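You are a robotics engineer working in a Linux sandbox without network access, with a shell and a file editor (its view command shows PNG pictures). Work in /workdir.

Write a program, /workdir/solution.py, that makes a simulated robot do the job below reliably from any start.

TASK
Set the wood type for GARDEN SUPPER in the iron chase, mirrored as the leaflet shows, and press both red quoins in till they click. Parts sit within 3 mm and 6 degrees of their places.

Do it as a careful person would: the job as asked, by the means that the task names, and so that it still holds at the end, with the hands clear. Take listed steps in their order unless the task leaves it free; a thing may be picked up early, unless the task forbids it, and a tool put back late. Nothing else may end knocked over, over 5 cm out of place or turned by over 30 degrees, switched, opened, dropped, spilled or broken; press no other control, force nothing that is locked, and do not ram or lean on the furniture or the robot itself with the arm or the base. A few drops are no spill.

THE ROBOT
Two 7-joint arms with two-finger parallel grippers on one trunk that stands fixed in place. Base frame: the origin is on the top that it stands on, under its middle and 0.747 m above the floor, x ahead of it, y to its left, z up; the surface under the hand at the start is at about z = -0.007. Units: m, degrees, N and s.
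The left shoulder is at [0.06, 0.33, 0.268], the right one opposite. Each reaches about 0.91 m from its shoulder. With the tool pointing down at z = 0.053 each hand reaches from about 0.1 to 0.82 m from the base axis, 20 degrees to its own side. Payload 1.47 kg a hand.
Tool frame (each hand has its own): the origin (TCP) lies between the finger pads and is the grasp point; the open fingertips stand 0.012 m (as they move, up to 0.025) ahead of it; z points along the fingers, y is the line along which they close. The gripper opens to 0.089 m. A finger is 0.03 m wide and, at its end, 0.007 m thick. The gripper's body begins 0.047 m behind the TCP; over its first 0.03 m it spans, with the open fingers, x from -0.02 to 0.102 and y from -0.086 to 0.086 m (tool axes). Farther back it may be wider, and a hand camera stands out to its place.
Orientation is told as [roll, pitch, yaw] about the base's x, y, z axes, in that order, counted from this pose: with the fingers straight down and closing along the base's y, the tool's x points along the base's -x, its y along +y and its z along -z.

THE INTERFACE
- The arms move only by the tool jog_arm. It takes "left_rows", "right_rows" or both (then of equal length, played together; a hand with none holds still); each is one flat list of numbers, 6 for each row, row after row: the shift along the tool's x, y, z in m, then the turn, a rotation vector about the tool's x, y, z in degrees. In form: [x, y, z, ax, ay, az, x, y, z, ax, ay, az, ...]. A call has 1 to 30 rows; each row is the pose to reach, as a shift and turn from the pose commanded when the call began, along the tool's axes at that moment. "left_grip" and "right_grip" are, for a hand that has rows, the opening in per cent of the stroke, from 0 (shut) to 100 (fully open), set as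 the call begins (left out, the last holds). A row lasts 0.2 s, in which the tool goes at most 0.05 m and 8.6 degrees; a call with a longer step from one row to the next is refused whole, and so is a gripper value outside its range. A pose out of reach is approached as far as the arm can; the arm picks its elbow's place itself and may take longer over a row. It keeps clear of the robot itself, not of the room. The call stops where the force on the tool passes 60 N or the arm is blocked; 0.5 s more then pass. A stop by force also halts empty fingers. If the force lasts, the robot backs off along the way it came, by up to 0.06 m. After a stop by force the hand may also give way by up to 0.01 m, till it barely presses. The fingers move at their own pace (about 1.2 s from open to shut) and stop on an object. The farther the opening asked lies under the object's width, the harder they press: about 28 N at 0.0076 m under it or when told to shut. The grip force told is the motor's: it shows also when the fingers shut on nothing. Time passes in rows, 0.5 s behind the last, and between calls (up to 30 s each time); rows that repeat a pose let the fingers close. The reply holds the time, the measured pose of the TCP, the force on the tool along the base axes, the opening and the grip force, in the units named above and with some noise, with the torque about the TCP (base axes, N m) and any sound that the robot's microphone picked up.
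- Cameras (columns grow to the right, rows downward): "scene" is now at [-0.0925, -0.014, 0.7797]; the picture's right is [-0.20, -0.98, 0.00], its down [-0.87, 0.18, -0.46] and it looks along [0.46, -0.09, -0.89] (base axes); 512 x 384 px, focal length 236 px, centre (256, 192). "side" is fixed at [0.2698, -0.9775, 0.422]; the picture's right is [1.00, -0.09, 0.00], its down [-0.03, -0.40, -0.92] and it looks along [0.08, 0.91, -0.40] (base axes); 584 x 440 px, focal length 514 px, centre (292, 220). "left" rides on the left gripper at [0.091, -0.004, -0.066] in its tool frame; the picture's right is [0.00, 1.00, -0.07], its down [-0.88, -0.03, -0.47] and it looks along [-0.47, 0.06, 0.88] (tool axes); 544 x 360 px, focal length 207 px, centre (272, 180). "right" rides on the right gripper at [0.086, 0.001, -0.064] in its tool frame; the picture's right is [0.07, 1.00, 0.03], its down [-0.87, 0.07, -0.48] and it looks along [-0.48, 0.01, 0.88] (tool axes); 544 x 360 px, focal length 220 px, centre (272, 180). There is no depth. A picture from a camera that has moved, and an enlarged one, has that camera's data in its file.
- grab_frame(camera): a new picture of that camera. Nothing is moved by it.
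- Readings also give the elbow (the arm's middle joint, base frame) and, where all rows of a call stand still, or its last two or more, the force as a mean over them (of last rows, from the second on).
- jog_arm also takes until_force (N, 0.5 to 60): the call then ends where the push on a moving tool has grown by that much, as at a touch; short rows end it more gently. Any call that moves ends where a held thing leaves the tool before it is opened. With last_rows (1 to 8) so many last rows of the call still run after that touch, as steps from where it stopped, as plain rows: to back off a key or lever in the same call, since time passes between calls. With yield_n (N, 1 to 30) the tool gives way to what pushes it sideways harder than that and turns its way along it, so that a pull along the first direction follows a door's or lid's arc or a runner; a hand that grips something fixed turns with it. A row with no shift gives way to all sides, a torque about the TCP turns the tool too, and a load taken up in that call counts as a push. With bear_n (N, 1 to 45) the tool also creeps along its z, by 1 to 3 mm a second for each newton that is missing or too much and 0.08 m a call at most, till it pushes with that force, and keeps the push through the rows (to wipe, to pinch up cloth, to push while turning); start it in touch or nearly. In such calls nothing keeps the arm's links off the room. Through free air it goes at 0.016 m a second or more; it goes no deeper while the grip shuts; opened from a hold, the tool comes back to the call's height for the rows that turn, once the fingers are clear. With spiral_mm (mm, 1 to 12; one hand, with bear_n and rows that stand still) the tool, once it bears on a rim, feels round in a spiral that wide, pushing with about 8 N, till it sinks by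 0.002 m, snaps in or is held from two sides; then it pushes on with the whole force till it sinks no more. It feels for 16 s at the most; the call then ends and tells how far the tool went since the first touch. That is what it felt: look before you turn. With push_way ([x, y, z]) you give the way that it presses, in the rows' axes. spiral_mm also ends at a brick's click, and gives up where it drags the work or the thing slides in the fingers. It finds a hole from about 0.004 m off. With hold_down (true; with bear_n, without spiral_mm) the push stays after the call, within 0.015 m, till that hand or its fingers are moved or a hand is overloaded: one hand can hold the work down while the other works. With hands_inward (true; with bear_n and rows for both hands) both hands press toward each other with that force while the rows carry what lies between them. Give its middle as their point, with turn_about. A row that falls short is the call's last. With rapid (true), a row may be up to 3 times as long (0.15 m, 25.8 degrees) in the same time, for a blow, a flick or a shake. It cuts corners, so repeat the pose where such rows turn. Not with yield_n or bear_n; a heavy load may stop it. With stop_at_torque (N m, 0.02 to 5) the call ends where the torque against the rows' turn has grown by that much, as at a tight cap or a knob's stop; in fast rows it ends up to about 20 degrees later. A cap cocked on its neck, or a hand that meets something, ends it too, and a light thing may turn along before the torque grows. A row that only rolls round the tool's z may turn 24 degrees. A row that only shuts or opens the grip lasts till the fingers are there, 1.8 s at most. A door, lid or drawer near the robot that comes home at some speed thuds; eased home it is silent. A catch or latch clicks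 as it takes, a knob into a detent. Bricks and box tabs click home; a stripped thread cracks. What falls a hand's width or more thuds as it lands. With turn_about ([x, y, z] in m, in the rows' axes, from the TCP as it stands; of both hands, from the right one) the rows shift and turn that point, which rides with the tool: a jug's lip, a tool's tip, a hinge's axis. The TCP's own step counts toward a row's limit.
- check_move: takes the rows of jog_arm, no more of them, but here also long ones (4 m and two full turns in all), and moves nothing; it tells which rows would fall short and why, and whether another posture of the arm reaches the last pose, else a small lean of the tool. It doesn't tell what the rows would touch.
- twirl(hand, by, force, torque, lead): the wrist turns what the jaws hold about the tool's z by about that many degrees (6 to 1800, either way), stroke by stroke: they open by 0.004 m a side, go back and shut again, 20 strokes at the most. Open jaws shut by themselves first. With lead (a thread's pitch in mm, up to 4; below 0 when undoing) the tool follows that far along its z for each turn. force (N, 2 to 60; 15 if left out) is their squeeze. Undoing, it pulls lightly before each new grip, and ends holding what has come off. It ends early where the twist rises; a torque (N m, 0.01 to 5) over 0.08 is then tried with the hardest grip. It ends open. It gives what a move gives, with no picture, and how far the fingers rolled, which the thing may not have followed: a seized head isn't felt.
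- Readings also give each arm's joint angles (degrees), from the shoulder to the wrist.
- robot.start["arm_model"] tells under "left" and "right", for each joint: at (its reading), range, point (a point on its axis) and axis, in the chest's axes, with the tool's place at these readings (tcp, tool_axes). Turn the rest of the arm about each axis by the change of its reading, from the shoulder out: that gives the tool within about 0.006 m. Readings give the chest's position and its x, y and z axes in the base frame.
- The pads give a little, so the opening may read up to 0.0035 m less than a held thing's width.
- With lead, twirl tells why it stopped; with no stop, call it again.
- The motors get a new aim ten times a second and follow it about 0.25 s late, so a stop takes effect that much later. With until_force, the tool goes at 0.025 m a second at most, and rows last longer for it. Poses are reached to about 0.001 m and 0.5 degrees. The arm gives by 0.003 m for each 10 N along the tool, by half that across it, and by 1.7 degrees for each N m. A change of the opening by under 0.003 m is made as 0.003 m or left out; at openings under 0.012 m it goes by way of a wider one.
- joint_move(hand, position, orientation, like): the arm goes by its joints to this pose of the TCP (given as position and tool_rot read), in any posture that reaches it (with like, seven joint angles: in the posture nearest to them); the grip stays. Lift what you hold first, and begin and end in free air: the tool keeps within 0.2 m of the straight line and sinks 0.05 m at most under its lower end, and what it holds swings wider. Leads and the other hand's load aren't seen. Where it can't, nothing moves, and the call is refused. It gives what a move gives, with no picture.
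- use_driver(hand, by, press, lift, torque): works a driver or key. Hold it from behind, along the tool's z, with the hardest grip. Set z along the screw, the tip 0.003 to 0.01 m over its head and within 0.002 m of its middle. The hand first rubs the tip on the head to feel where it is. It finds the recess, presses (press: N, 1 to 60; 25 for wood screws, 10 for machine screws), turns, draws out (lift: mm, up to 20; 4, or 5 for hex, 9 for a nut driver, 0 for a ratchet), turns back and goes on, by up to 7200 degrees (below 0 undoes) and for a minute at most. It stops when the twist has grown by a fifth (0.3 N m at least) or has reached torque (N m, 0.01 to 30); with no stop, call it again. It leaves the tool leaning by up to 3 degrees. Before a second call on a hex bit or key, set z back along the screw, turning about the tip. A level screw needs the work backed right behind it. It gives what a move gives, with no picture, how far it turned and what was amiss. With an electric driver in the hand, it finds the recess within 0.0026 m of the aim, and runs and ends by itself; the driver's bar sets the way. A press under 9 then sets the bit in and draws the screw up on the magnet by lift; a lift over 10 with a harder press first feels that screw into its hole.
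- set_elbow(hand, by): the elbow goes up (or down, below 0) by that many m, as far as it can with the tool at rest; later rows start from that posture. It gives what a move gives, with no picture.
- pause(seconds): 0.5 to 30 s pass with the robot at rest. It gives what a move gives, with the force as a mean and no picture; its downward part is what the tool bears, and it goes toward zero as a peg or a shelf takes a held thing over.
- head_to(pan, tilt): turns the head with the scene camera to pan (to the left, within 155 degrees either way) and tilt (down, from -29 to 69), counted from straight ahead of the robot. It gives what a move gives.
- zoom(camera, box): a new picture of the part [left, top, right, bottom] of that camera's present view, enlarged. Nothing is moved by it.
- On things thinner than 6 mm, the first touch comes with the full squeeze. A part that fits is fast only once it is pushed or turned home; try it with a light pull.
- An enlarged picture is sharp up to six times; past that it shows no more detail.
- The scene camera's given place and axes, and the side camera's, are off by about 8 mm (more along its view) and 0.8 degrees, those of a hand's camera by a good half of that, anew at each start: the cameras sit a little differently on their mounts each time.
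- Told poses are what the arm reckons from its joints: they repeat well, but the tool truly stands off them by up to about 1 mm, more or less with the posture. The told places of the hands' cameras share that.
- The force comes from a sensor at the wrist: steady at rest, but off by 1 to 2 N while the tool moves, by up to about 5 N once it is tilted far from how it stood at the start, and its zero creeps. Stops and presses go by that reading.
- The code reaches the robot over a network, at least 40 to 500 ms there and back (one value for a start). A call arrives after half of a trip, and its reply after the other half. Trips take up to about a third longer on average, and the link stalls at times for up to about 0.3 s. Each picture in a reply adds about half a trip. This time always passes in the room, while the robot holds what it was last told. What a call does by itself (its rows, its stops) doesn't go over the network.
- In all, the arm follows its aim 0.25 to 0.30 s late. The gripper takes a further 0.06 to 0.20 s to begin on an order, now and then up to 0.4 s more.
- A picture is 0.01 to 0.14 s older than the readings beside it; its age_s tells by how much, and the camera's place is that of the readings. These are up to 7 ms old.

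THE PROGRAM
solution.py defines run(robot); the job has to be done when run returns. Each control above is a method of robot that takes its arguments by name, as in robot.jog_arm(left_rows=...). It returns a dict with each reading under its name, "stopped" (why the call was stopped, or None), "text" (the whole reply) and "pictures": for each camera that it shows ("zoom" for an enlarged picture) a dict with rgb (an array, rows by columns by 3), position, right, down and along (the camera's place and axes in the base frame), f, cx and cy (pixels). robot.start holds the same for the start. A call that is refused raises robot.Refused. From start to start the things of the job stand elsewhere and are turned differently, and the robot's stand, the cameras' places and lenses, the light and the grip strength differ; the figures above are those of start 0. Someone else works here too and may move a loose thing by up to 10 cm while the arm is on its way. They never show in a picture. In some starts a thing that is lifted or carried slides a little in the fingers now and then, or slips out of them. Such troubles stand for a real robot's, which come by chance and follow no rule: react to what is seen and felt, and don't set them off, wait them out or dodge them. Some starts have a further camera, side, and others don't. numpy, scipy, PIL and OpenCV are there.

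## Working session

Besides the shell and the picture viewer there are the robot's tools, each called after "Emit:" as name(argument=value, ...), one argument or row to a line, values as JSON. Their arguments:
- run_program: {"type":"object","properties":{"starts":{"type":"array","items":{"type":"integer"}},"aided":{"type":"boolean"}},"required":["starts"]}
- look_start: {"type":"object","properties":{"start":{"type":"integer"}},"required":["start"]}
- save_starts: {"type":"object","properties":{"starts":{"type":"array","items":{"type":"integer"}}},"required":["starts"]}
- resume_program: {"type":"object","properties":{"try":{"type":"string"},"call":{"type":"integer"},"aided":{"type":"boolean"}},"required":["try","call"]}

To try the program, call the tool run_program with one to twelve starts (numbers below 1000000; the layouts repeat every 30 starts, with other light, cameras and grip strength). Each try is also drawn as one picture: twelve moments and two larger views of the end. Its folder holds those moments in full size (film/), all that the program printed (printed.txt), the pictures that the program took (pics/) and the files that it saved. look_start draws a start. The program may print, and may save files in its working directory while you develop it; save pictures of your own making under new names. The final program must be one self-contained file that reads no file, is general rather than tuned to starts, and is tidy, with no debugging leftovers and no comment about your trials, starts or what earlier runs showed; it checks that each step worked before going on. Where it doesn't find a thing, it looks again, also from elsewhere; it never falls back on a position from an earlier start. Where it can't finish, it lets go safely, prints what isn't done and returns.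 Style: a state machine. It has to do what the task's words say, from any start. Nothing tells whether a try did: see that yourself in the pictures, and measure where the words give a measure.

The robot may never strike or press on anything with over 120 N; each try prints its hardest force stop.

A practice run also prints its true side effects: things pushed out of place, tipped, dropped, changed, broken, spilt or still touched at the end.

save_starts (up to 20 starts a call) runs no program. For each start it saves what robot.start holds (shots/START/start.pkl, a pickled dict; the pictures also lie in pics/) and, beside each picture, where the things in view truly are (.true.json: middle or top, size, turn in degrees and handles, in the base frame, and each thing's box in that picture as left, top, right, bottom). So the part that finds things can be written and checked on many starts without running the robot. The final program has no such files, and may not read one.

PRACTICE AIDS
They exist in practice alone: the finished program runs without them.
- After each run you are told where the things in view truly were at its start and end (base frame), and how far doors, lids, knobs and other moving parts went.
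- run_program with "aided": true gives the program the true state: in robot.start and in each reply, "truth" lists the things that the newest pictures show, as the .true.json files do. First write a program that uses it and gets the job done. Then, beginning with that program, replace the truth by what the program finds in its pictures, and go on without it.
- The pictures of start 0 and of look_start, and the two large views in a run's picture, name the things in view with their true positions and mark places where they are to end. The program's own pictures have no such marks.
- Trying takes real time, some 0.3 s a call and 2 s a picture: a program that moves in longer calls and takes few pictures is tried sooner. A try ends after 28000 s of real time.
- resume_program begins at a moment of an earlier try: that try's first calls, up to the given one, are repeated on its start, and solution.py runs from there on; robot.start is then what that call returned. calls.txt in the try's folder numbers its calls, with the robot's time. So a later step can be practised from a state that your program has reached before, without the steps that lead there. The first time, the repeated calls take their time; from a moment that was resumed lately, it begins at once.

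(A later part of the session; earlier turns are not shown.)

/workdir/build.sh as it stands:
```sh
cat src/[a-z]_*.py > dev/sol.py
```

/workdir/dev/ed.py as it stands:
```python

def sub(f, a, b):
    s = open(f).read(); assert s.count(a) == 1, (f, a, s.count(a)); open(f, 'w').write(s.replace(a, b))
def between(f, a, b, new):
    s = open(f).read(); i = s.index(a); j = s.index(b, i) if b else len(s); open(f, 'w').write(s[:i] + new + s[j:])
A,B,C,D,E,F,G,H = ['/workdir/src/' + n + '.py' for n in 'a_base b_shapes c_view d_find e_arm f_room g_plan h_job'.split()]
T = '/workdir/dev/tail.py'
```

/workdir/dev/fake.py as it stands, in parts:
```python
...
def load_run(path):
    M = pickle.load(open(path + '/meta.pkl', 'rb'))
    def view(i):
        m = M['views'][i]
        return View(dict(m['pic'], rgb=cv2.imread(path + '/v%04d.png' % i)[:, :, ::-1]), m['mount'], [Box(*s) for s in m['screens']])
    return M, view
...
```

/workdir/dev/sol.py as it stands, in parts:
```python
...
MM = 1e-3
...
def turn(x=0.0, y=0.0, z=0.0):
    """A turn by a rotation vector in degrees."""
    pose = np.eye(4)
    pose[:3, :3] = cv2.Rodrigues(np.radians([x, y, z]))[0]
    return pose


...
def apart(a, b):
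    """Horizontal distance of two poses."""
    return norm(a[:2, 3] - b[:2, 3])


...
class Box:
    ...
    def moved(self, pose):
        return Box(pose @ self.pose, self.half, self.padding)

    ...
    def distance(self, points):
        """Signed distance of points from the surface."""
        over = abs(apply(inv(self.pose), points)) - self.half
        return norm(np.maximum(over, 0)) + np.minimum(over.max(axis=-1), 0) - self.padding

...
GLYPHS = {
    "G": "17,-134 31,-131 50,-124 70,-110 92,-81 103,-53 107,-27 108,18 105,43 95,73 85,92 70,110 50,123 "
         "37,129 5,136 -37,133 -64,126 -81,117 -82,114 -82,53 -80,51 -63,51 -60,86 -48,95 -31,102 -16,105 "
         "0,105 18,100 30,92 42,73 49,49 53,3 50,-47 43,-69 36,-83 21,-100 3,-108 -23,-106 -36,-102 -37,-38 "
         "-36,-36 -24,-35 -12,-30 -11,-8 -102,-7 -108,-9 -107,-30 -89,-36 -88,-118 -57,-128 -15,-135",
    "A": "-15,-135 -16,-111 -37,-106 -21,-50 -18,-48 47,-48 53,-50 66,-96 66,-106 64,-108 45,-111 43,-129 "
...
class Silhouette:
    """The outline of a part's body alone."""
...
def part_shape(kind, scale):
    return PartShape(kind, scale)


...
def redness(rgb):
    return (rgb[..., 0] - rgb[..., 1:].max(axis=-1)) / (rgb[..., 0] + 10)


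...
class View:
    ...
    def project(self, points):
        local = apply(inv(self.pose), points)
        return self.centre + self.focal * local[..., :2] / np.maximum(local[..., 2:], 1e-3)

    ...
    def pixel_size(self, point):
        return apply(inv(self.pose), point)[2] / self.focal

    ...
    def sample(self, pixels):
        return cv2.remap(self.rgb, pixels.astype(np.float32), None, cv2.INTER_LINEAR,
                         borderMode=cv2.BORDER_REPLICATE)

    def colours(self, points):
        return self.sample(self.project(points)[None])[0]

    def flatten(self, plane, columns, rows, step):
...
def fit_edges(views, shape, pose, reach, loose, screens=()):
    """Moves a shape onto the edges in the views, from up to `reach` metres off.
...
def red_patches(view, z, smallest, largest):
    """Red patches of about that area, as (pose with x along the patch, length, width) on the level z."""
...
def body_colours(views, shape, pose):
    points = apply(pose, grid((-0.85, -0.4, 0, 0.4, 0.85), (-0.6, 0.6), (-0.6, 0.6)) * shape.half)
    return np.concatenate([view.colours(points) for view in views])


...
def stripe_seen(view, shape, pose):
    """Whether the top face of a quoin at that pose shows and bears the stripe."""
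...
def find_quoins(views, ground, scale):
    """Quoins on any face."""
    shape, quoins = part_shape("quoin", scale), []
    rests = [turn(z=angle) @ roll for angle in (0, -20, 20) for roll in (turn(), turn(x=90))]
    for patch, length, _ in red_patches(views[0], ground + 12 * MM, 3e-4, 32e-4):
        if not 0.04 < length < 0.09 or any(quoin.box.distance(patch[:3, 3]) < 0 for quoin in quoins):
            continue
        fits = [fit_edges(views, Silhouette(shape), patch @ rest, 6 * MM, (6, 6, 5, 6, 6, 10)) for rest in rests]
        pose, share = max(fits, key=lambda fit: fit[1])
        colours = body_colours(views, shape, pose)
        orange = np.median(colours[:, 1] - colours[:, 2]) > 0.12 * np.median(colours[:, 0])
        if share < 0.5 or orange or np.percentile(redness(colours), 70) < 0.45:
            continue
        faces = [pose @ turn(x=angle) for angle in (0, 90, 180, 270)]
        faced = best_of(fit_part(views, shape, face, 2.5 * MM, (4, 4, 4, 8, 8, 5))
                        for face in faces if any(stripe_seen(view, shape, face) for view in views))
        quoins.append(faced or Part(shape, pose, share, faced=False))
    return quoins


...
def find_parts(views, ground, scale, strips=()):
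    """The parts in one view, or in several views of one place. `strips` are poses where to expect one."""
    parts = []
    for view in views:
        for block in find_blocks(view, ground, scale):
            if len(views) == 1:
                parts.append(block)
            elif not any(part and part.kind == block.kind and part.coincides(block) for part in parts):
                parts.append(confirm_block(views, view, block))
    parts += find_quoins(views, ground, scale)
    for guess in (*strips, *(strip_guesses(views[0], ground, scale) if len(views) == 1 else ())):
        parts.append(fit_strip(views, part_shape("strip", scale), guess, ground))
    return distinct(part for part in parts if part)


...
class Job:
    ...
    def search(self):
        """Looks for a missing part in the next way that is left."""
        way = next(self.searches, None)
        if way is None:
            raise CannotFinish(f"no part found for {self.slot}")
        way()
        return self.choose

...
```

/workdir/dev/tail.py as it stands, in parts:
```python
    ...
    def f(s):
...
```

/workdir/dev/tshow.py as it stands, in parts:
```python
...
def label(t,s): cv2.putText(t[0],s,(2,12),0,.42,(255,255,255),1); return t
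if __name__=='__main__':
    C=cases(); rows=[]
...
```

```bash
cd /workdir && cat src/g_plan.py && cat dev/tail.py && cat dev/fake.py
```

```text
# ---------------------------------------------------------------- choosing a grasp

TIPPING = 48                            # degrees at which a strip falls from its narrow side onto its broad one
LEAST_DEPTH = 3 * MM                    # by which the fingertips have to reach down a part's sides


class Grasp:
    """A way to take a part.

    `pose` is the part's pose, `grip` the tool's pose in the part's frame and `width` the size between the pads.
    With `rest`, the part can't be set from this grasp and is first put down elsewhere, turned that way up.
    """

    def __init__(self, part, pose, frame, along, height, lean=0, rest=None):
        self.part, self.shape, self.pose, self.rest = part, part.shape, pose, rest
        box = part.shape.bounds.reframed(frame)
        self.width = 2 * box.half[1]
        self.grip = (box.pose @ shift(along, 0, height - box.half[2]) @ turn(y=lean) @ DOWN
                     @ shift(z=-tip_length(self.width)))
        self.cost = abs(lean) / 40
        self.arm = self.opening = None

    @property
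    def tool(self):
        return self.pose @ self.grip

    @property
    def progress(self):
        """How the part ends up: -1 upside down, 0 on its side, 1 upright, 2 in its slot."""
        return 2 if self.rest is None else self.rest[2, 2]

    @property
    def fingertips(self):
        """The corners of the fingertips, in the part's frame."""
        return apply(self.grip, grid((-1, 1), (-1, 1), [1]) * (FINGER_HALF_WIDTH, self.width / 2, tip_length(self.width)))

    @property
    def depth(self):
        """How far the fingertips reach down the sides of the part's body."""
        up = resting_frames(self.pose)[0][:3, 2]
        return self.shape.half @ abs(up) - (self.fingertips @ up).min()

    @property
    def load(self):
        """The held part, in the tool frame."""
        return self.shape.bounds.moved(inv(self.grip))


def setting_grasps(part, slot):
    """Grasps from above that leave the fingers clear of all else in the chase."""
    half = part.shape.half
    if part.kind == "strip":
        quarter, height, spots = 0, 2 * half[2] - 6 * MM, (0, 12, -12, 24, -24)
    elif part.kind == "quoin":
        quarter, height, spots = 90, slot.rim + 1.8 * MM, (0, 3, -3)
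    else:
        least = max(0, (FINGER_HALF_WIDTH - half[0]) / MM + 3)
        quarter, height, spots = 0, slot.rim + 1.3 * MM, (least, least + 3) + (10, -8) * (part.kind == "leaf")
    for pose in [part.pose, part.pose @ turn(z=180)][:1 + part.shape.reversible]:
        for (rank, spot), side in itertools.product(enumerate(spots), (1, -1)):
            grasp = Grasp(part, pose, turn(z=quarter + 90 - 90 * side), side * spot * MM, height)
            grasp.cost += 0.15 * rank
            yield grasp


def moving_grasps(part):
    """Grasps for putting a part down elsewhere; one that lies on another face is turned toward upright."""
    for frame, lean, roll in itertools.product(resting_frames(part.pose), range(-30, 61, 15), (0, 90, -90)):
        half, up = part.shape.bounds.reframed(frame).half, frame[2, 2]
        rest = turn(y=roll) @ inv(frame)
        if half[1] > 0.035 or not -30 <= lean + roll <= 60 or (roll and rest[2, 2] < up + 0.5):
            continue
        lowest = [3 * MM + FINGER_HALF_WIDTH * abs(np.sin(np.radians(angle))) for angle in (lean, lean + roll)]
        if roll:
            spots = [(np.sign(roll) * (half[0] - max(lowest[1], half[0] - 6 * MM)), max(lowest[0], half[2] - 6 * MM))]
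        elif part.kind == "strip":
            spots = [(k * 20 * MM, max(lowest[0], 2 * half[2] - 6 * MM)) for k in (0, 1, -1, 2, -2)]
        else:
            top = 2 * half[2] - part.shape.relief * (up > 0.5)
            heights = np.maximum(lowest[0], (0.8 * half[2], top - 5.5 * MM, top - LEAST_DEPTH))
            spots = [(k * max(half[0] - 12 * MM, 9 * MM), height) for height in heights for k in (0, 1, -1)]
        for rank, (along, height) in enumerate(spots):
            grasp = Grasp(part, part.pose, frame, along, height, lean, rest)
            grasp.cost += 0.3 * (rank > 0) + 1.5 * (grasp.depth < 5 * MM)
            yield grasp


def tipping_grasp(grasp):
    """The grasp that a hand has on the very top of a strip that stands on its narrow side, to lay it flat."""
    along, height = inv(grasp.grip)[0, 3], 2 * grasp.shape.half[1] - LEAST_DEPTH
    tipping = Grasp(grasp.part, None, turn(x=90), along, height, rest=turn(x=TIPPING - 90))
    tipping.arm, tipping.opening, tipping.pose = grasp.arm, grasp.opening, grasp.arm.pose @ inv(tipping.grip)
    return tipping


def reach_cost(bench, arm, pose):
    """How awkward a tool pose is for an arm; None if it is out of reach."""
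    joints = arm.solve(pose) if norm(pose[:3, 3] - arm.shoulder) < 0.8 else None
    if joints is None:
        return None
    gap = min(bench.forearm_gap(arm, joints), bench.clearance(pose, WRIST, bench.obstacles(arm)))
    if gap < 0:
        return None
    return (max(0, 1 - arm.slack(joints) / 12) + max(0, 1 - gap / 0.05) + 2 * norm(pose[:2, 3] - arm.shoulder[:2])
            + 0.25 * (arm not in bench.at_work))


def feasible_grasps(bench, part, grasps, failed, slot=None):
    """Those of the grasps that are clear and in reach, each with its arm and opening; the best first."""
    things, found = bench.things(without=part), []
    for grasp in grasps:
        tool, rooms = grasp.tool, []
        for gap in (7 * MM, 4.5 * MM, 2.5 * MM):
            spheres = hand_spheres(grasp.width + 2 * gap)
            rooms.append((min(gap, bench.clearance(tool, spheres, things + bench.fixtures)), gap))
        room, gap = max(rooms)
        if room < 0.8 * MM:
            continue
        spheres = hand_spheres(grasp.width + 2 * gap)
        body_room = bench.clearance(tool, spheres[spheres[:, 3] > 0], bench.fixtures)
        cost = grasp.cost + 2 * max(0, 1 - room / (5 * MM)) + 2 * max(0, 1 - body_room / 0.03)
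        poses = [tool, tool @ shift(z=-0.05)] + ([bench.chase @ slot.pose @ grasp.grip] if slot else [])
        for arm in bench.arms:
            costs = list(itertools.takewhile(lambda c: c is not None, (reach_cost(bench, arm, pose) for pose in poses)))
            if len(costs) == len(poses):
                option = copy.copy(grasp)
                option.arm, option.opening = arm, grasp.width + 2 * gap
                option.cost = cost + max(costs) + 3 * sum(
                    one is arm and apart(pose, tool) < 0.02 and angle_between(pose, tool) < 10 for one, pose in failed)
                found.append(option)
    return sorted(found, key=lambda grasp: grasp.cost - 5 * grasp.progress)


def moving_grasp(bench, part, failed):
    """The best grasp for putting a part down elsewhere, or None."""
    return next(iter(feasible_grasps(bench, part, moving_grasps(part), failed)), None)


def choose_grasp(bench, part, slot, failed):
    """The grasp that brings a part nearer to its slot, or None."""
    if part.upright and part.kind == slot.kind and part not in bench.strays():
        direct = feasible_grasps(bench, part, setting_grasps(part, slot), failed, slot)
        if direct and direct[0].cost < 5:
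            return direct[0]
    return moving_grasp(bench, part, failed)


def resting_places(bench, grasp, overview):
    """Poses where a held part can be put down; first those from which it can well be taken on toward a slot."""
    slot, others = next(slot for slot in bench.slots if slot.kind == grasp.shape.kind), []
    for pose in itertools.islice(free_poses(bench, grasp, overview), 48):
        part = Part(grasp.shape, levelled(pose) if slot.kind == "strip" else pose, 1.0)
        onward = choose_grasp(bench, part, slot, [])
        cost = onward.cost if onward and onward.progress > part.pose[2, 2] + 0.5 else np.inf
        if cost < 2.2:
            yield pose
        else:
            others.append((cost, pose))
    yield from (pose for _, pose in sorted(others, key=lambda other: other[0]))


def free_poses(bench, grasp, overview):
    """Poses of a held part on free, even ground that the hand can bring it to; the best first."""
    arm, boxes = grasp.arm, bench.things() + bench.fixtures + bench.clutter
    spots = grid(np.arange(0.16, 0.5, 0.02), bench.chase[1, 3] + np.arange(-0.34, 0.35, 0.02), [bench.table])
    handiness = 3 * abs(norm(spots[:, :2] - arm.shoulder[:2]) - 0.38) + norm(spots - arm.pose[:3, 3])
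    body = grid(np.linspace(-1, 1, 7), (-1, 1), (-1, 1)) * (grasp.shape.half + 5 * MM)
    spheres = hand_spheres(grasp.width + 12 * MM)
    spheres[:, 3] += np.where(spheres[:, 3] > 0, 8 * MM, 2 * MM)
    options = []
    for yaw in range(0, 360, 30):
        rest = turn(z=yaw) @ grasp.rest
        hand = apply(rest @ grasp.grip, spheres[:, :3])[:, 2] - spheres[:, 3] - 0.1 * MM
        rest = shift(z=-min(*hand, *apply(rest, grasp.shape.bounds.corners())[:, 2])) @ rest
        points = spots[:, None] + apply(rest, body) * (1, 1, 0)
        room = np.min([box.distance(points + (0, 0, 8 * MM)) for box in boxes], axis=(0, 2))
        uneven = np.ptp(woodness(overview.sample(overview.project(points)), 1.0), axis=1)
        costs = (4 * np.maximum(0, 1 - room / 0.04) ** 2 + 3 * np.maximum(0, uneven - 0.2) + handiness
                 + angle_between(rest @ grasp.grip, arm.pose) / 1000)
        options += [(costs[norm(spots - spot).argmin()], shift(*spot) @ rest)
                    for _, spot in best_places((room > 4 * MM) / costs[None], spots, 10, 0.045)]
    for _, pose in sorted(options, key=lambda option: option[0]):
        tool = pose @ grasp.grip
        if bench.clearance(tool, spheres, boxes) > 0:
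            cost, drawn_back = reach_cost(bench, arm, tool), arm.solve(tool @ shift(z=-0.05))
            if cost is not None and cost < 2 and drawn_back is not None and drawn_back[3] < MOST_FOLD:
                yield pose


# ================================================================ development tracing (not in the final program)
import time, pickle, traceback, functools
np.set_printoptions(precision=1, suppress=True, linewidth=200)
J = None; NCALL = [0]; TRUTH = []
def P(*a): print('%d|%.0f' % (NCALL[0], J.link.readings['clock'] if J else 0), *a)
def tk(t):
    k = t['name'].replace('letter ', '').replace(' block', '').replace('spacing ', ''); return k.upper() if len(k) == 1 else k
def desc(p):
    if p is None: return 'None'
    s = '%s %.2f %s yaw%.0f tilt%.0f%s' % (p.kind, p.score, (p.pose[:3, 3] * 1e3).round().astype(int), yaw_of(p.pose), np.degrees(np.arccos(np.clip(p.pose[2, 2], -1, 1))), '' if p.faced else ' UNFACED')
    T = [t for t in J.link.readings.get('truth') or [] if tk(t) == p.kind and norm(np.array(t['centre']) - p.pose[:3, 3]) < .03]
    if T: s += ' err%s y%.0f T%d' % ((p.box.pose[:3, 3] - T[0]['centre']) * 1e3, wrap(2 * (yaw_of(p.pose) - T[0]['yaw'])) / 2 if p.shape.reversible else wrap(yaw_of(p.pose) - T[0]['yaw']), T[0]['tilt'])
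    return s
def hook(cls, name, after, before=None):
    f = getattr(cls, name)
    @functools.wraps(f)
    def g(self, *a, **k):
        b = before(self, *a) if before else None
        r = f(self, *a, **k); after(self, r, b, *a, **k); return r
    setattr(cls, name, g)
def _call(s, r, b, control, **k):
    NCALL[0] += 1
    if r.get('stopped') and 'as much as was asked' not in r['stopped']: P('  STOP', control, r['stopped'][:150])
    for l in r['text'].splitlines():
        if l.startswith('heard'): P('  HEARD', l)
        if 'short' in l: P('  SHORT', control, l[:170])
hook(Link, 'call', _call)
def _view(s, v, b, pic):
    v.id = NCALL[0]
    META[v.id] = dict(mount=v.mount, screens=[(x.pose, x.half) for x in v.screens], pic={k: x for k, x in pic.items() if k != 'rgb'})
    cv2.imwrite('v%04d.png' % v.id, np.asarray(pic['rgb'])[:, :, ::-1])
META = {}
hook(Camera, '_view', _view)
def ch(s): return '%s %.2f' % (s.bench.chase[:3, 3] * 1e3, yaw_of(s.bench.chase))
def F(s): return s.bench.chase[:3, :3].T @ s.grasp.arm.force
hook(Job, 'calibrate_hand', lambda s, r, b, a: P('cal', a.name, round(r, 4), ch(s)))
hook(Job, 'survey', lambda s, r, b: P('survey', '; '.join('%s %.2f (%.0f,%.0f)%s' % (p.kind, p.score, *p.pose[:2, 3] * 1e3, '' if p.upright else 'L') for p in s.bench.loose), 'leaflet', (s.bench.fixtures[-1].pose @ shift(-s.bench.fixtures[-1].half[0], 0, s.bench.fixtures[-1].half[2]))[:3, 3] * 1e3))
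hook(Job, 'look_at', lambda s, r, b, e: P('LOOK', s.slot, '->', desc(r)))
hook(Job, 'look_around', lambda s, r, b, p: P('  around', np.array(p) * 1e3, [desc(x)[:24] for x in r]))
hook(Job, 'look_for_tumbled', lambda s, r, b, sh, p, rad: P('  tumbled', p[:2, 3] * 1e3, desc(r)))
hook(Job, 'pick', lambda s, r, b: P('  pick', s.grasp.arm.name, 'cost %.1f lean %.0f open %.1f w %.1f/%.1f' % (s.grasp.cost, np.degrees(np.arccos(min(1, -s.grasp.tool[2, 2]))), (s.grasp.opening - s.grasp.width) * 500, s.grasp.arm.opening * 1e3, s.grasp.width * 1e3), '->', r.__name__ if s.grasp.rest is None or r.__name__ != 'lift' else 'aside %.0f' % s.grasp.progress))
hook(Job, 'measure_grip', lambda s, r, b: P('  grip', r, 'score %.2f' % max(FITS[b[1]:]), len(FITS) - b[1], (inv(s.grasp.grip) - inv(b[0]))[:3, 3] * 1e3, rotvec(inv(s.grasp.grip) @ b[0]), 'tip %.1f at %.0f' % (s.fingertips()[:, 2].min() * 1e3, inv(s.grasp.grip)[0, 3] * 1e3), ' '.join(desc(Part(s.grasp.shape, s.grasp.arm.pose @ inv(s.grasp.grip), 0)).split('tilt')[1:])), lambda s: (s.grasp.grip, len(FITS)))
hook(Job, 'track_chase', lambda s, r, b, a: P('  chase', r, ch(s), 'share %.2f' % SHARES[-1]))
hook(Job, 'lower', lambda s, r, b, *a, **k: (not r or s.link.readings['stopped']) and P('  lower', r, np.array(a) * 1e3, s.held_offset() * 1e3, F(s)))
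hook(Job, 'slide_left', lambda s, r, b, *a, **k: P('  slide', r is not None, s.held_offset() * 1e3, F(s)))
hook(Job, 'leave_part', lambda *a: None, lambda s: P('  leave', s.held_offset() * 1e3, F(s)))
hook(Job, 'sits', lambda s, r, b, slot, v, w: P('  sits', slot.kind, r, '%.2f' % LAST[0].score, (LAST[0].pose - slot.pose)[:3, 3] * 1e3, rotvec(LAST[0].pose)))
MOVES = []
hook(Arm, 'move', lambda s, r, b, *a, **k: MOVES.append((s.pose, s.force, bool(r))))
hook(Job, 'push', lambda s, r, b, arm, sl: P('  push', r, *['%s%s%s' % (apply(inv(s.bench.chase), m[0][:3, 3])[1:] * 1e3 - (1e3 * (sl[0].pose[1, 3] - sl[0].shape.half[1]), 24.4), (s.bench.chase[:3, :3].T @ m[1])[1:], '*' * m[2]) for m in MOVES[-4:-1]], round(arm.opening * 1e3, 1)))
hook(Bench, '_go', lambda s, r, b, arm, goal, load: r or P('  NOGO', arm.name, goal[:3, 3] * 1e3, arm.joints, arm.solve(goal)))
hook(Arm, 'swing', lambda s, r, b, p, q: (r or abs(s.joints - q).max() > 12) and P('  swing', r, b, q, s.joints), lambda s, *a: s.joints)
for n in ('put_aside', 'recover', 'back_out', 'make_room', 'press_quoin', 'review', 'check_row'):
    hook(Job, n, lambda *a: None, lambda s, n=n: P('  ' + n.upper()))
hook(Bench, '_unfold', lambda s, r, b, arm, sp: P('  UNFOLD', b, arm.joints), lambda s, arm, sp: arm.joints)
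hook(Job, 'take_back', lambda s, r, b, sl: P('  TAKEBACK', sl))
FITS = []; LAST = [None]; SHARES = []
_fp = fit_part; _fe = fit_edges
def fit_part(*a, **k):
    r = _fp(*a, **k); FITS.append(r.score); LAST[0] = r; return r
def fit_edges(*a, **k):
    r = _fe(*a, **k); SHARES.append(r[1]); return r
DROPS = 0
def harness(robot):
    rng = np.random.default_rng(int(abs(robot.start['left_position'][0]) * 1e4) + int(robot.start['pictures']['scene']['rgb'].sum() % 1000))
    plan = set(rng.choice(20, DROPS, replace=False).tolist()); edge = [bool(DROPS)]; carry = Job.carry
    def f(s):
        i = s.bench.slots.index(s.slot); g = s.grasp; arm = g.arm
        if s.slot.kind == 'strip' and edge[0]:
            edge[0] = False; g.rest = turn(x=75)
            for pose in itertools.islice(free_poses(s.bench, g, s.overview), 6):
                if s.bench.travel(arm, pose @ g.grip, g.load): break
        elif i in plan:
            plan.remove(i)
            pose = s.bench.chase @ shift(*rng.uniform(-.07, .07, 2), .036 + g.shape.half[2]) @ turn(z=rng.uniform(-60, 60)) @ turn(*rng.uniform(-12, 12, 2)) @ g.grip
            s.bench.travel(arm, shift(z=.012) @ pose, g.load)
        else: return carry(s)
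        P('  DROP', s.slot, (inv(s.bench.chase) @ arm.pose)[:3, 3] * 1e3); arm.set_opening(arm.opening + .012); raise Slipped
    f.__name__ = 'carry'; Job.carry = f
def run(robot):
    harness(robot)
    global J
    t0 = time.time(); J = Job(robot)
    f = Link.call
    def limited(s, *a, **k):
        if NCALL[0] > LIMIT: raise RuntimeError('call limit')
        try: return f(s, *a, **k)
        except robot.Refused as e: P('  REFUSED', a, str(e)[:200]); raise
    Link.call = limited
    try: J.run()
    except Exception: print(traceback.format_exc()[-1500:])
    finally:
        b = J.bench
        pickle.dump(dict(views=META, chase=b.chase, scale=b.scale, table=b.table), open('meta.pkl', 'wb'))
        print('real %.0f cpu %.0f' % (time.time() - t0, time.process_time()), 'set', sum(s.filled is not None for s in b.slots))
        print(' ' * 3000)
LIMIT = 1300
import pickle, sys, numpy as np
sys.path.insert(0, '/workdir/dev')
from sol import *
np.set_printoptions(precision=3, suppress=True, linewidth=200)
class Fake:
    class Refused(Exception): pass
    def __init__(s, n): s.start = pickle.load(open('/workdir/shots/%d/start.pkl' % n, 'rb'))
    def grab_frame(s, camera): return dict(s.start, text='')
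def arms(n=0):
    link = Link(Fake(n)); return link, [Arm(link, k) for k in ('left', 'right')]
def load_run(path):
    M = pickle.load(open(path + '/meta.pkl', 'rb'))
    def view(i):
        m = M['views'][i]
        return View(dict(m['pic'], rgb=cv2.imread(path + '/v%04d.png' % i)[:, :, ::-1]), m['mount'], [Box(*s) for s in m['screens']])
    return M, view
def draw(v, parts, color=(0, 255, 0)):
    im = np.clip(v.rgb[:, :, ::-1], 0, 255).astype(np.uint8).copy()
    for p in parts:
        for q in v.project(apply(p.pose, p.shape.outline(apply(inv(p.pose), v.eye), False)[0])): cv2.circle(im, (int(q[0] + .5), int(q[1] + .5)), 0, color, -1)
    return im
```

```bash
cd /workdir && python3 - <<'E'
import sys; sys.path.insert(0,'dev')
from ed import *
sub(C, """        return self.sample(self.project(points)[None])[0]
""", """        batches = np.array_split(self.project(points), len(points) // 30000 + 1)
        return np.concatenate([self.sample(pixels[None])[0] for pixels in batches])
""")
E
sh build.sh; cat dev/qcol.py; ls runs | tr '\n' ' '; du -sh runs; for r in 41 49; do grep -n 'quoin' runs/024_start$r/printed.txt | cut -c1-220 | head -8; done
```

```text
import sys,glob,re; sys.path.insert(0,'/workdir/dev')
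from fake import *
# colours of the seats and of seen quoins / strips in each run
for d in sorted(glob.glob('/workdir/runs/024_*')+glob.glob('/workdir/runs/020_*')):
    M,view=load_run(d); txt=open(d+'/printed.txt').read(); s=d[-2:]
    def f(c): return '%.2f/%+.2f'%(np.percentile(redness(c),70),np.median(c[:,1]-c[:,2])/np.median(c[:,0]))
    v=view(sorted(M['views'])[8]); s+=' seat '+f(v.colours(apply(M['chase'],grid(np.linspace(20,50,5),(-61,-58),[0])*MM*M['scale'])))
    for k in('quoin','strip'):
        s+=' '+k
        for m in list(re.finditer(r'(\d+)\|\d+ LOOK .*-> %s (\S+) \[(.*?)\] yaw(\S+) tilt0'%k,txt))[:2]:
            s+=' '+f(body_colours([view(max(i for i in M['views'] if i<=int(m[1])))],part_shape(k,M['scale']),shift(*np.array(m[3].split(),float)*MM)@turn(z=float(m[4]))))
    print(s)
for n in (41,49):
    M,view=load_run('/workdir/runs/024_start%d'%n); out=[]
    for i in sorted(M['views']):
        if not(i<65 or i>max(M['views'])-70): continue
        v=view(i)
        for p,l,_ in red_patches(v,M['table']+.012,3e-4,32e-4):
            if apart(p,M['chase'])>.1 and .04<l<.09:
                c=body_colours([v],part_shape('quoin',.7),p); out.append('%d(%.0f,%.0f) %.2f/%+.2f'%(i,*p[:2,3]*1e3,np.percentile(redness(c),70),np.median(c[:,1]-c[:,2])/np.median(c[:,0])))
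    print(n,out[:8])
002_start1 004_start0 006_start0 007_start0 008_start0 009_start0 009_start13 009_start15 009_start19 009_start29 009_start6 010_start1 011_start0 012_start0 013_start0 014_start0 015_start0 016_start0 017_start1 018_start0 018_start1 019_start1 020_start13 020_start15 020_start16 020_start2 020_start27 020_start5 021_start10 021_start14 021_start18 021_start20 021_start25 021_start28 021_start4 021_start6 022_start10 022_start14 022_start18 022_start25 022_start4 022_start6 023_start18 024_start33 024_start34 024_start37 024_start38 024_start39 024_start40 024_start41 024_start42 024_start47 024_start48 024_start49 024_start50 3.4G	runs
188:Stopped: no part found for quoin (row 7, place 1)
189:Not done: quoin (row 7, place 1) is not in its place; quoin (row 7, place 2) is not in its place; quoin (row 7, place 1) has not clicked; quoin (row 7, place 2) has not clicked
195:690|1299 LOOK quoin (row 7, place 1) -> None
234:Stopped: no part found for quoin (row 7, place 1)
235:Not done: quoin (row 7, place 1) is not in its place; quoin (row 7, place 2) is not in its place; quoin (row 7, place 1) has not clicked; quoin (row 7, place 2) has not clicked
```

```bash
cd /workdir && grep -v '^    "[A-Za-z]*": \|^     *"[0-9 ,.-]\|^     *\[\?(\?-\?[0-9]' src/b_shapes.py | cut -c1-170 | sed -n 1,230p
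```

```text
# ---------------------------------------------------------------- the shapes of the job, at nominal size

INNER = np.array([71.0, 71.15]) * MM    # half sizes of the chase's opening
WALL = 14 * MM
WALL_HEIGHT = 10 * MM                   # over the chase's floor
FLOOR = 9 * MM                          # the chase's floor over the table
SEAT = np.array([35.0, -61.8]) * MM     # middle of the right-hand red seat
SEAT_HALF = np.array([25.0, 8.0]) * MM
RELIEF = 2.4 * MM                       # height of a glyph over its block
STRIPE_HALF = np.array([18.0, 2.55]) * MM   # the bright stripe on top of a quoin
LEAFLET_LEAN = 30                       # degrees back from upright

LETTER_WIDTHS = {"G": 24.0, "A": 25.0, "R": 23.0, "D": 23.5, "E": 20.0, "N": 24.5, "S": 22.2, "U": 26.0, "P": 24.4}
SIZES = {**{letter: (width, 30.0, 20.9) for letter, width in LETTER_WIDTHS.items()},
         "leaf": (55.0, 20.0, 20.9), "daisy": (30.0, 20.0, 20.9),
         "strip": (140.0, 14.0, 12.0), "quoin": (50.0, 18.3, 21.0)}

# Outlines of the mirrored glyphs, seen from above, in tenths of a millimetre; holes follow a semicolon.
GLYPHS = {
}

PLAIN, INK, FLANK, RED = range(4)  # what lies on the left of an edge: anything, a glyph's top, its side, red paint


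def line_points(start, end, spacing, inset=0.0, tone=PLAIN):
    """Points along an edge, with its direction and tone at each."""
    start, end = np.asarray(start, float), np.asarray(end, float)
    length = norm(end - start) - 2 * inset
    count = max(1, round(length / spacing))
    way = unit(end - start)
    points = start + way * (inset + (np.arange(count)[:, None] + 0.5) * length / count)
    return points, np.tile(way, (count, 1)), np.full(count, tone)


def rectangle(middle, half, z):
    """The sides of a level rectangle, anticlockwise from the near one."""
    corners = [(*(np.asarray(middle) + half * sign), z) for sign in ((-1, -1), (1, -1), (1, 1), (-1, 1))]
    return [(np.array(corners[i]), np.array(corners[(i + 1) % 4])) for i in range(4)]


def join_lines(lines):
    """An outline: points, directions, tones and the number of the edge that each point is on."""
    numbers = [np.full(len(line[0]), i) for i, line in enumerate(lines)]
    return [np.concatenate(column) for column in (*zip(*lines), numbers)]


class ChaseShape:
    """The chase. Origin: the middle of its floor; x to the reader's right, y away from the red seats."""

    def __init__(self, scale):
        self.scale = scale
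        self.inner, self.outer = INNER * scale, (INNER + WALL) * scale
        self.height, self.floor = WALL_HEIGHT * scale, FLOOR * scale
        (ix, iy), (ox, oy) = self.inner, self.outer
        self.bounds = Box.between((-ox, -oy, -self.floor), (ox, oy, self.height))
        self.plate = Box.between((-ox, -oy, -self.floor), (ox, oy, 0))
        self.walls = [Box.between((*low, -self.floor), (*high, self.height)) for low, high in (
            ((-ox, -oy), (-ix, oy)), ((ix, -oy), (ox, oy)), ((-ox, -oy), (ox, -iy)), ((-ox, iy), (ox, oy)))]

    def outline(self, eye, coarse):
        """Edges seen from the eye; the coarse ones are the seats and the rim of the bright floor."""
        sides = []
        for sign in (-1, 1):
            sides += rectangle(SEAT * (sign, 1) * self.scale, SEAT_HALF * self.scale, 0)[1:]
        for foot, top in zip(rectangle((0, 0), self.inner, 0), rectangle((0, 0), self.inner, self.height)):
            wall_seen = np.cross(foot[1] - foot[0], eye - foot[0])[2] > 0
            sides += [foot] * int(wall_seen) + [top] * int(not (wall_seen and coarse))
        if not coarse:
            sides += rectangle((0, 0), self.outer, self.height)
        outline = join_lines([line_points(a, b, 3 * MM, 1.5 * MM) for a, b in sides])
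        hidden = np.any([wall.grown(-0.05 * MM).hides(outline[0], eye) for wall in self.walls], axis=0)
        return [column[~hidden] for column in outline]


class PartShape:
    """A block, strip or quoin. Origin: the middle of its body; the axes are the chase's once it is set."""

    def __init__(self, kind, scale):
        self.kind, self.scale = kind, scale
        self.half = np.array(SIZES[kind]) * scale * MM / 2
        self.radius = {"quoin": 1.8, "strip": 0.4}.get(kind, 0.8) * MM
        self.relief = RELIEF * scale * (kind in GLYPHS)
        self.bounds = Box.between(-self.half, self.half + (0, 0, self.relief))
        self.reversible = kind not in LETTER_WIDTHS
        if kind in GLYPHS:
            self._build_glyph()

    def _build_glyph(self):
        loops = [np.array([pair.split(",") for pair in loop.split()], int) for loop in GLYPHS[self.kind].split(";")]
        self.ink_map = cv2.fillPoly(np.zeros((601, 601), np.uint8), [(loop + 300).astype(np.int32) for loop in loops], 1)
        lines = []
        for loop in loops:
            corners = np.c_[loop * self.scale * MM / 10, np.zeros(len(loop))]
            sides = [line_points(a, b, 0.8 * MM, tone=INK) for a, b in zip(corners, np.roll(corners, -1, axis=0))]
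            lines.append(join_lines(sides)[:3])
        self.glyph = join_lines(lines)

    def inked(self, points):
        cells = np.clip(np.round(points[..., :2] * 10 / (self.scale * MM)) + 300, 0, 600).astype(int)
        return self.ink_map[cells[..., 1], cells[..., 0]] > 0

    def face_seen(self, points, slopes):
        """Whether rays through points over the glyph, with these slopes, meet the glyph, or the wood round it."""
        ink = np.any([self.inked(points[..., :2] + slopes * self.relief * k) for k in (0, 0.33, 0.67, 1)], axis=0)
        wood = (abs(points[..., :2] + slopes * self.relief) < self.half[:2] - 0.3 * MM).all(axis=-1)
        return ink, wood & ~ink

    def outline(self, eye, coarse):
        """Edges seen from the eye; of a block that shows its face, the coarse ones are the glyph's."""
        lines = self.body_lines(eye)
        from_above = unit(eye - (0, 0, self.half[2]))[2] > 0.25
        if self.kind == "quoin" and from_above and not coarse:
            stripe = rectangle((0, 0), STRIPE_HALF * self.scale, self.half[2])
            lines += [line_points(b, a, 1.5 * MM, 0.5 * MM, RED) for a, b in stripe]
        body = join_lines(lines)
        if not (self.relief and from_above):
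            return body
        glyph = self._glyph_outline(eye)
        if coarse:
            return glyph
        slopes = (body[0] - eye)[:, :2] / (eye - body[0])[:, 2:]
        over = body[0][:, :2] - slopes * (self.half[2] + self.relief - body[0][:, 2:])
        free = ~self.face_seen(over, slopes)[0]
        body[3] += glyph[3].max() + 1
        return [np.concatenate([a, b[free]]) for a, b in zip(glyph, body)]

    def body_lines(self, eye):
        lines = []
        for k, a, b in itertools.product(range(3), (-1, 1), (-1, 1)):
            axis, one, other = np.roll(np.eye(3), -k, axis=0) * [[1], [a], [b]]
            faces_seen = sum(eye @ face > self.half @ abs(face) for face in (one, other))
            if faces_seen == 0 or (faces_seen == 2 and self.kind != "strip"):
                continue
            middle, out = (one + other) * (self.half - self.radius), unit(one + other)
            if faces_seen == 1:
                axis = axis * np.sign(np.cross(axis, eye - middle) @ out)
                out = unit(np.cross(axis, eye - middle))
            middle, reach = middle + out * self.radius, axis * self.half[k]
            lines.append(line_points(middle - reach, middle + reach, np.clip(self.half[k] / 10, 1.2 * MM, 3 * MM),
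                                     self.radius + 0.7 * MM, RED if self.kind == "quoin" else PLAIN))
        return lines

    def _glyph_outline(self, eye):
        points, ways, tones, numbers = self.glyph
        slopes = (points - eye)[:, :2] / (eye[2] - self.half[2])
        out = ways[:, 1::-1] * (1, -1)
        at_foot = (out * slopes).sum(axis=1) < 0
        beside = points[:, :2] + out * 0.5 * MM - slopes * self.relief * at_foot[:, None]
        clear = self.face_seen(beside, slopes)[1]
        points = np.c_[points[:, :2], self.half[2] + self.relief * ~at_foot]
        return [column[clear] for column in (points, ways, np.where(at_foot, FLANK, tones), numbers)]


class LeafletShape:
    """The leaflet, about A3 in size. Origin: the middle of its foot; x up the face, z toward the reader."""

    half = np.array([0.1485, 0.21, 0.0])
    bounds = Box.between((0, -half[1], -0.06), (2 * half[0], half[1], 0))

    def outline(self, eye, coarse):
        return join_lines([line_points(a, b, 10 * MM) for a, b in rectangle((self.half[0], 0), self.half[:2], 0)])


class Silhouette:
    """The outline of a part's body alone."""

    def __init__(self, shape):
        self.shape = shape

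    def outline(self, eye, coarse):
        return join_lines(self.shape.body_lines(eye))


@lru_cache(maxsize=None)
def part_shape(kind, scale):
    return PartShape(kind, scale)
```

```bash
cd /workdir && cat dev/tshow.py | head -40; cat > dev/qall.py <<'E'
import sys,glob,re,pickle; sys.path.insert(0,'/workdir/dev')
from fake import *
from multiprocessing import Pool
def cands(views, ground, scale):
    shape, out = part_shape("quoin", scale), []
    rests = [turn(z=angle) @ roll for angle in (0, -20, 20) for roll in (turn(), turn(x=90))]
    for patch, length, _ in red_patches(views[0], ground + 12 * MM, 3e-4, 32e-4):
        if not 0.04 < length < 0.09 or any(shape.bounds.moved(q[0]).distance(patch[:3, 3]) < 0 for q in out): continue
        pose, share = max((fit_edges(views, Silhouette(shape), patch @ rest, 6 * MM, (6, 6, 5, 6, 6, 10)) for rest in rests), key=lambda f: f[1])
        if share < .5: continue
        c = body_colours(views, shape, pose)
        st = any(stripe_seen(views[0], shape, pose @ turn(x=a)) for a in (0,90,180,270))
        out.append((pose, share, np.percentile(redness(c),70), np.median(c[:,1]-c[:,2])/np.median(c[:,0]), st, np.median(c,axis=0)))
    return out
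def work(d):
    M,view=load_run(d); txt=open(d+'/printed.txt').read()
    m=re.search(r'(\d+)\|\d+ survey',txt)
    if not m: return []
    ids=[i for i in sorted(M['views']) if i<=int(m[1])][-15:]; res=[]
    for i in ids:
        v=view(i)
        for q in cands([v],M['table'],M['scale']):
            if apart(q[0],M['chase'])<.1 or any(apart(q[0],r[2][0])<.01 for r in res): continue
            px=v.project(q[0][:3,3]); s=int(.045/v.pixel_size(q[0][:3,3]))
            im=cv2.getRectSubPix(np.clip(v.rgb,0,255).astype(np.uint8),(2*s,2*s),tuple(map(float,px)))
            res.append((d[-11:],i,q,cv2.resize(im,(100,100))))
    return res
if __name__=='__main__':
    ds={}
    for d in sorted(glob.glob('/workdir/runs/0[012]*')):
        import os
        if os.path.exists(d+'/meta.pkl') and int(d.split('/')[-1][:3])>=18: ds[d.split('start')[1]]=d
    R=sum(Pool(2).map(work,list(ds.values())),[])
    pickle.dump(R,open('/workdir/dev/qall.pkl','wb'))
    R.sort(key=lambda r:r[2][2]); tiles=[]
    for d,i,q,im in R:
        im=np.vstack([im[:,:,::-1],np.zeros((26,100,3),np.uint8)]).copy()
        cv2.putText(im,'%s %s'%(d.split('start')[1],'S' if q[4] else '-'),(1,110),0,.38,(255,255,255)); cv2.putText(im,'%.2f %+.2f'%(q[2],q[3]),(1,123),0,.38,(255,255,255)); tiles.append(im)
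    while len(tiles)%12: tiles.append(tiles[0]*0)
    cv2.imwrite('/workdir/q.png',np.vstack([np.hstack(tiles[i:i+12]) for i in range(0,len(tiles),12)])); print(len(R))
E
time python3 dev/qall.py
```

```text
from tumb import *
def tile(v,p,centre,size=150,r=.04):
    im=draw(v,[Part(Sil(p.shape),p.pose,1)]) if p else draw(v,[])
    if p:
        q=v.project(apply(p.pose,[(0,0,p.shape.half[2]),(0,0,p.shape.half[2]+.012)])).astype(int); cv2.line(im,tuple(q[0]),tuple(q[1]),(255,0,255),1)
    c=v.project(centre); k=size/2/(r/v.pixel_size(centre))
    return cv2.warpAffine(im,np.array([[k,0,size/2-k*c[0]],[0,k,size/2-k*c[1]]]),(size,size))
class Sil(Silhouette):
    kind='x'
def sheet(rows,name,per=2):
    R=[np.hstack(t+[0*t[0]]*(4-len(t))) for t in rows]; R+=[0*R[0]]*(-len(R)%per)
    cv2.imwrite(name,np.vstack([np.hstack(R[i:i+per]) for i in range(0,len(R),per)]))
def label(t,s): cv2.putText(t[0],s,(2,12),0,.42,(255,255,255),1); return t
if __name__=='__main__':
    C=cases(); rows=[]
    for i in map(int,sys.argv[1:]):
        c=C[i]; m=re.search(r'\[(.*?)\]',c['res']); ctr=np.array(m[1].split(),float)/1e3 if m else np.r_[c['pt'],.01]
        rows.append(label([tile(c['view'](k),None,ctr,r=.04 if m else .1) for k in c['ids']],str(i)))
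    sheet(rows,'/tmp/m.png')
118
real	0m35.740s
user	1m4.377s
sys	0m0.338s
```

View /workdir/q.png

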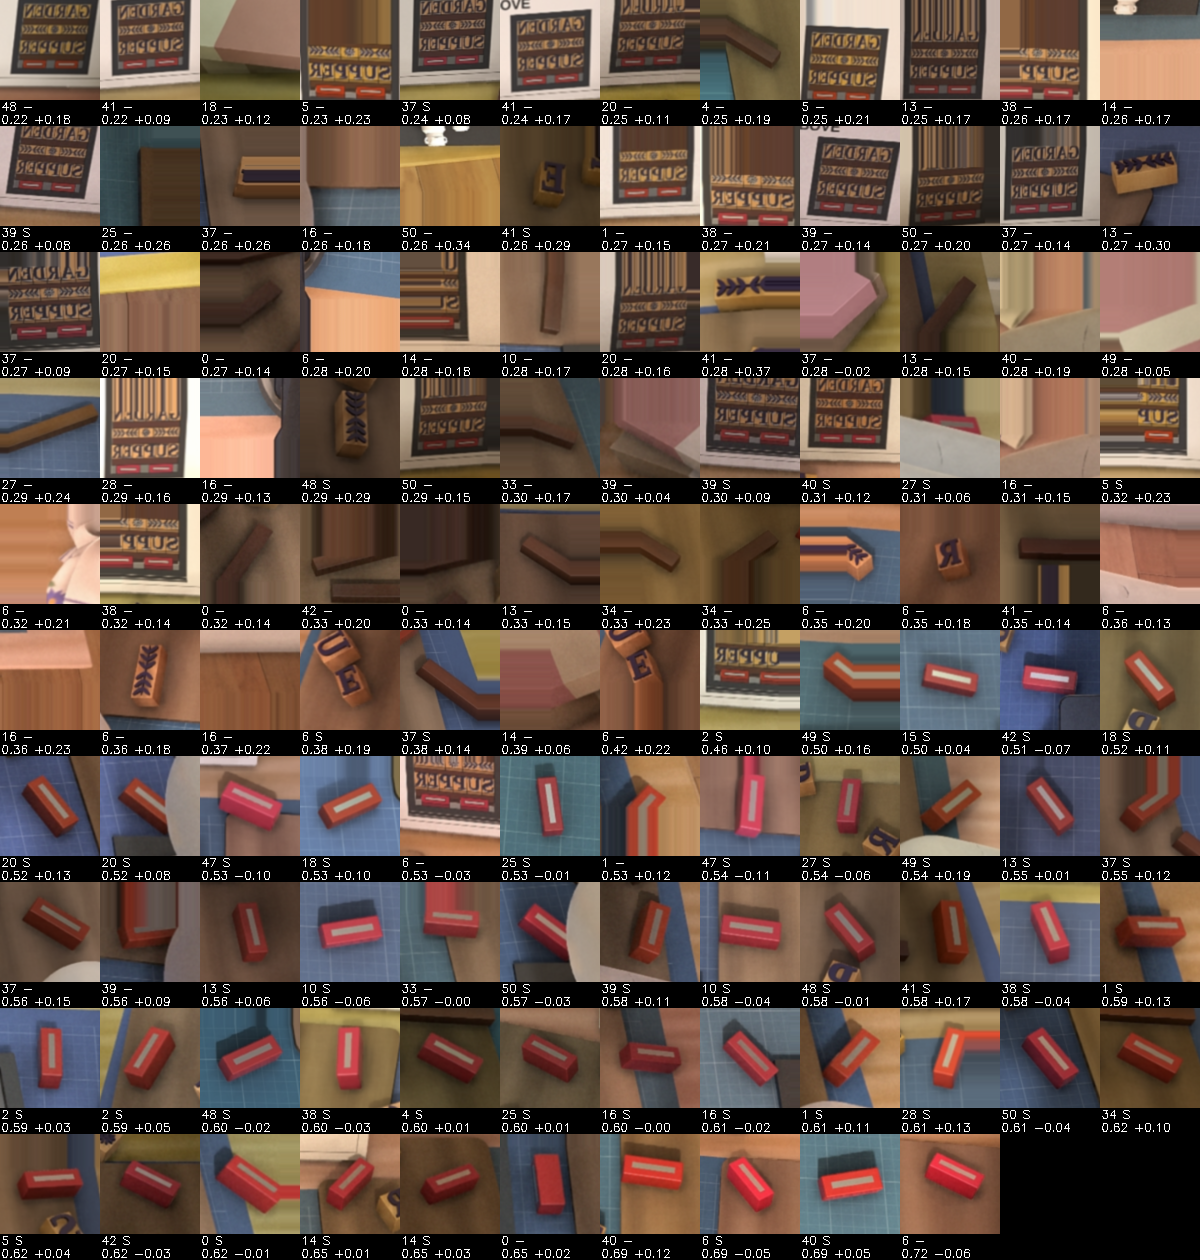

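```bash
cd /workdir && python3 - <<'E'
import sys; sys.path.insert(0,'dev')
from ed import *
sub(D, """        orange = np.median(colours[:, 1] - colours[:, 2]) > 0.12 * np.median(colours[:, 0])
        if share < 0.5 or orange or np.percentile(redness(colours), 70) < 0.45:
            continue
""", """        yellowness = max(0, np.median((colours[:, 1] - colours[:, 2]) / (colours[:, 0] + 10)))
        if share < 0.5 or np.percentile(redness(colours), 70) < 0.36 + 0.4 * yellowness:
            continue
""")
sub(D, """    parts += find_quoins(views, ground, scale)
""", """    parts += [quoin for quoin in find_quoins(views, ground, scale) if not any(map(quoin.coincides, filter(None, parts)))]
""")
E
sh build.sh
cat > dev/looks.py <<'E'
import sys,glob,re,pickle,os; sys.path.insert(0,'/workdir/dev')
from fake import *
def cases(first=18):
    out=[]
    for d in sorted(glob.glob('/workdir/runs/0*')):
        if not os.path.exists(d+'/meta.pkl') or int(d.split('/')[-1][:3])<first: continue
        L=open(d+'/printed.txt').read().splitlines()
        for prev,l in zip(['']+L,L):
            m=re.match(r'(\d+)\|\d+ LOOK .*-> (\S+) (\S+) \[(.*?)\] yaw(\S+) tilt(\d+) err\[(.*?)\] y(\S+) T(\d+)',l)
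            if m and 'tumbled' not in prev and m[2] in GLYPHS:
                out.append(dict(d=d,n=int(m[1]),kind=m[2],score=float(m[3]),pos=np.array(m[4].split(),float)*MM,yaw=float(m[5]),tilt=int(m[6]),err=np.array(m[7].split(),float),dy=float(m[8]),T=int(m[9])))
    return out
@lru_cache(8)
def run_of(d): return load_run(d)
def views_of(c):
    M,view=run_of(c['d']); return M,[view(i) for i in [i for i in sorted(M['views']) if i<=c['n']][-2:]]
if __name__=='__main__':
    C=cases(); print(len(C))
    for i,c in enumerate(C):
        if abs(c['tilt']-c['T'])>3 or abs(c['dy'])>3 or c['T']>2: print(i,c['d'][-11:],c['n'],c['kind'],c['score'],'tilt',c['tilt'],'T',c['T'],c['err'],c['dy'])
E
python3 dev/looks.py
```

```text
430
5 /018_start0 302 daisy 0.83 tilt 5 T 0 [-0.2 -0.8  0.8] 1.0
9 /018_start0 430 P 0.87 tilt 12 T 13 [ 0.4 -0.7  0.3] -0.0
17 /018_start1 160 R 0.88 tilt 11 T 12 [-0.3  0.6 -0.8] 0.0
18 /018_start1 227 R 0.88 tilt 11 T 12 [-0.3  0.7 -1. ] 1.0
19 /018_start1 294 R 0.87 tilt 11 T 12 [-0.3  0.8 -0.6] 1.0
20 /018_start1 361 R 0.89 tilt 11 T 12 [-0.5  0.7 -0.7] 1.0
21 /018_start1 428 R 0.87 tilt 11 T 12 [-0.3  0.7 -0.5] 1.0
26 /018_start1 643 leaf 0.83 tilt 5 T 0 [ 0.1 -0.  -0.5] 0.0
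27 /018_start1 666 daisy 0.83 tilt 8 T 0 [ 1.  -0.7 -0.2] 2.0
36 020_start13 149 A 0.88 tilt 13 T 13 [0.6 0.4 0.7] -0.0
41 020_start13 427 leaf 0.84 tilt 14 T 14 [ 0.6 -0.5  1.3] -0.0
50 020_start15 58 N 0.82 tilt 17 T 15 [-1.5  0.5  0.7] 0.0
74 020_start16 306 daisy 0.78 tilt 0 T 0 [-0.  -1.5 -1.6] -37.0
92 /020_start2 376 E 0.87 tilt 13 T 13 [ 0.1 -0.8 -0.4] 0.0
94 /020_start2 421 P 0.91 tilt 18 T 18 [ 0.5 -0.4  0.8] 1.0
104 020_start27 289 daisy 0.84 tilt 10 T 0 [-1.8 -0.2 -0.2] 0.0
119 /020_start5 238 leaf 0.84 tilt 11 T 11 [-0.2 -0.3  0.1] 0.0
120 /020_start5 263 daisy 0.82 tilt 10 T 0 [ 2.4 -0.6 -0.4] 0.0
130 021_start14 58 N 0.74 tilt 7 T 0 [-0.6  1.4 -0.5] -1.0
151 022_start10 536 daisy 0.84 tilt 12 T 0 [-2.5  1.1 -0.2] -0.0
175 022_start14 456 daisy 0.84 tilt 16 T 0 [ 1.4 -1.7  0.4] -0.0
179 022_start14 675 leaf 0.8 tilt 10 T 10 [-0.1  0.9  0.6] 0.0
180 022_start14 694 leaf 0.79 tilt 11 T 10 [-0.2  0.5  0.3] 0.0
211 /022_start4 446 daisy 0.8 tilt 12 T 0 [-0.7  1.9 -0.9] -0.0
212 /022_start4 461 daisy 0.82 tilt 9 T 0 [ 2.1 -0.  -1.9] -1.0
213 /022_start4 479 daisy 0.81 tilt 17 T 0 [ 3.   0.9 -1.3] -1.0
214 /022_start4 488 daisy 0.82 tilt 14 T 0 [ 2.1  1.4 -0.7] 0.0
229 /022_start6 512 daisy 0.83 tilt 9 T 0 [0.8 0.2 0.7] -0.0
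233 /022_start6 663 P 0.89 tilt 18 T 17 [-0.3  0.1  0.8] -1.0
236 /022_start6 728 U 0.88 tilt 39 T 39 [0.5 0.6 0. ] -1.0
277 024_start37 277 daisy 0.84 tilt 16 T 0 [-2.8 -1.5 -0.7] -1.0
278 024_start37 306 daisy 0.83 tilt 11 T 0 [ 1.4  0.7 -0.3] -1.0
279 024_start37 324 daisy 0.82 tilt 10 T 0 [1.9 0.1 0.3] 0.0
302 024_start38 406 P 0.89 tilt 14 T 14 [-0.1  0.1  0.1] -0.0
314 024_start39 304 leaf 0.85 tilt 6 T 7 [1.  0.  0.6] -0.0
328 024_start40 310 daisy 0.82 tilt 15 T 0 [ 2.6 -0.8  0.5] -1.0
329 024_start40 337 daisy 0.81 tilt 17 T 0 [ 3.8 -0.6  0.1] 0.0
333 024_start40 410 daisy 0.83 tilt 15 T 0 [2.8 0.9 0.2] 1.0
334 024_start40 429 daisy 0.81 tilt 10 T 0 [-1.3  0.7  0.2] -0.0
335 024_start40 459 daisy 0.81 tilt 16 T 0 [ 2.8 -1.5  0.3] -0.0
349 024_start41 467 U 0.92 tilt 15 T 14 [-0.   0.8  0.3] -0.0
386 024_start47 279 daisy 0.82 tilt 15 T 0 [ 2.2  1.2 -0.4] 0.0
388 024_start47 325 leaf 0.75 tilt 16 T 0 [1.5 2.4 0.3] 0.0
391 024_start47 486 P 0.86 tilt 14 T 14 [-0.3  0.2 -0. ] -0.0
422 024_start50 320 daisy 0.82 tilt 16 T 0 [ 0.4 -2.  -0.2] -0.0
```

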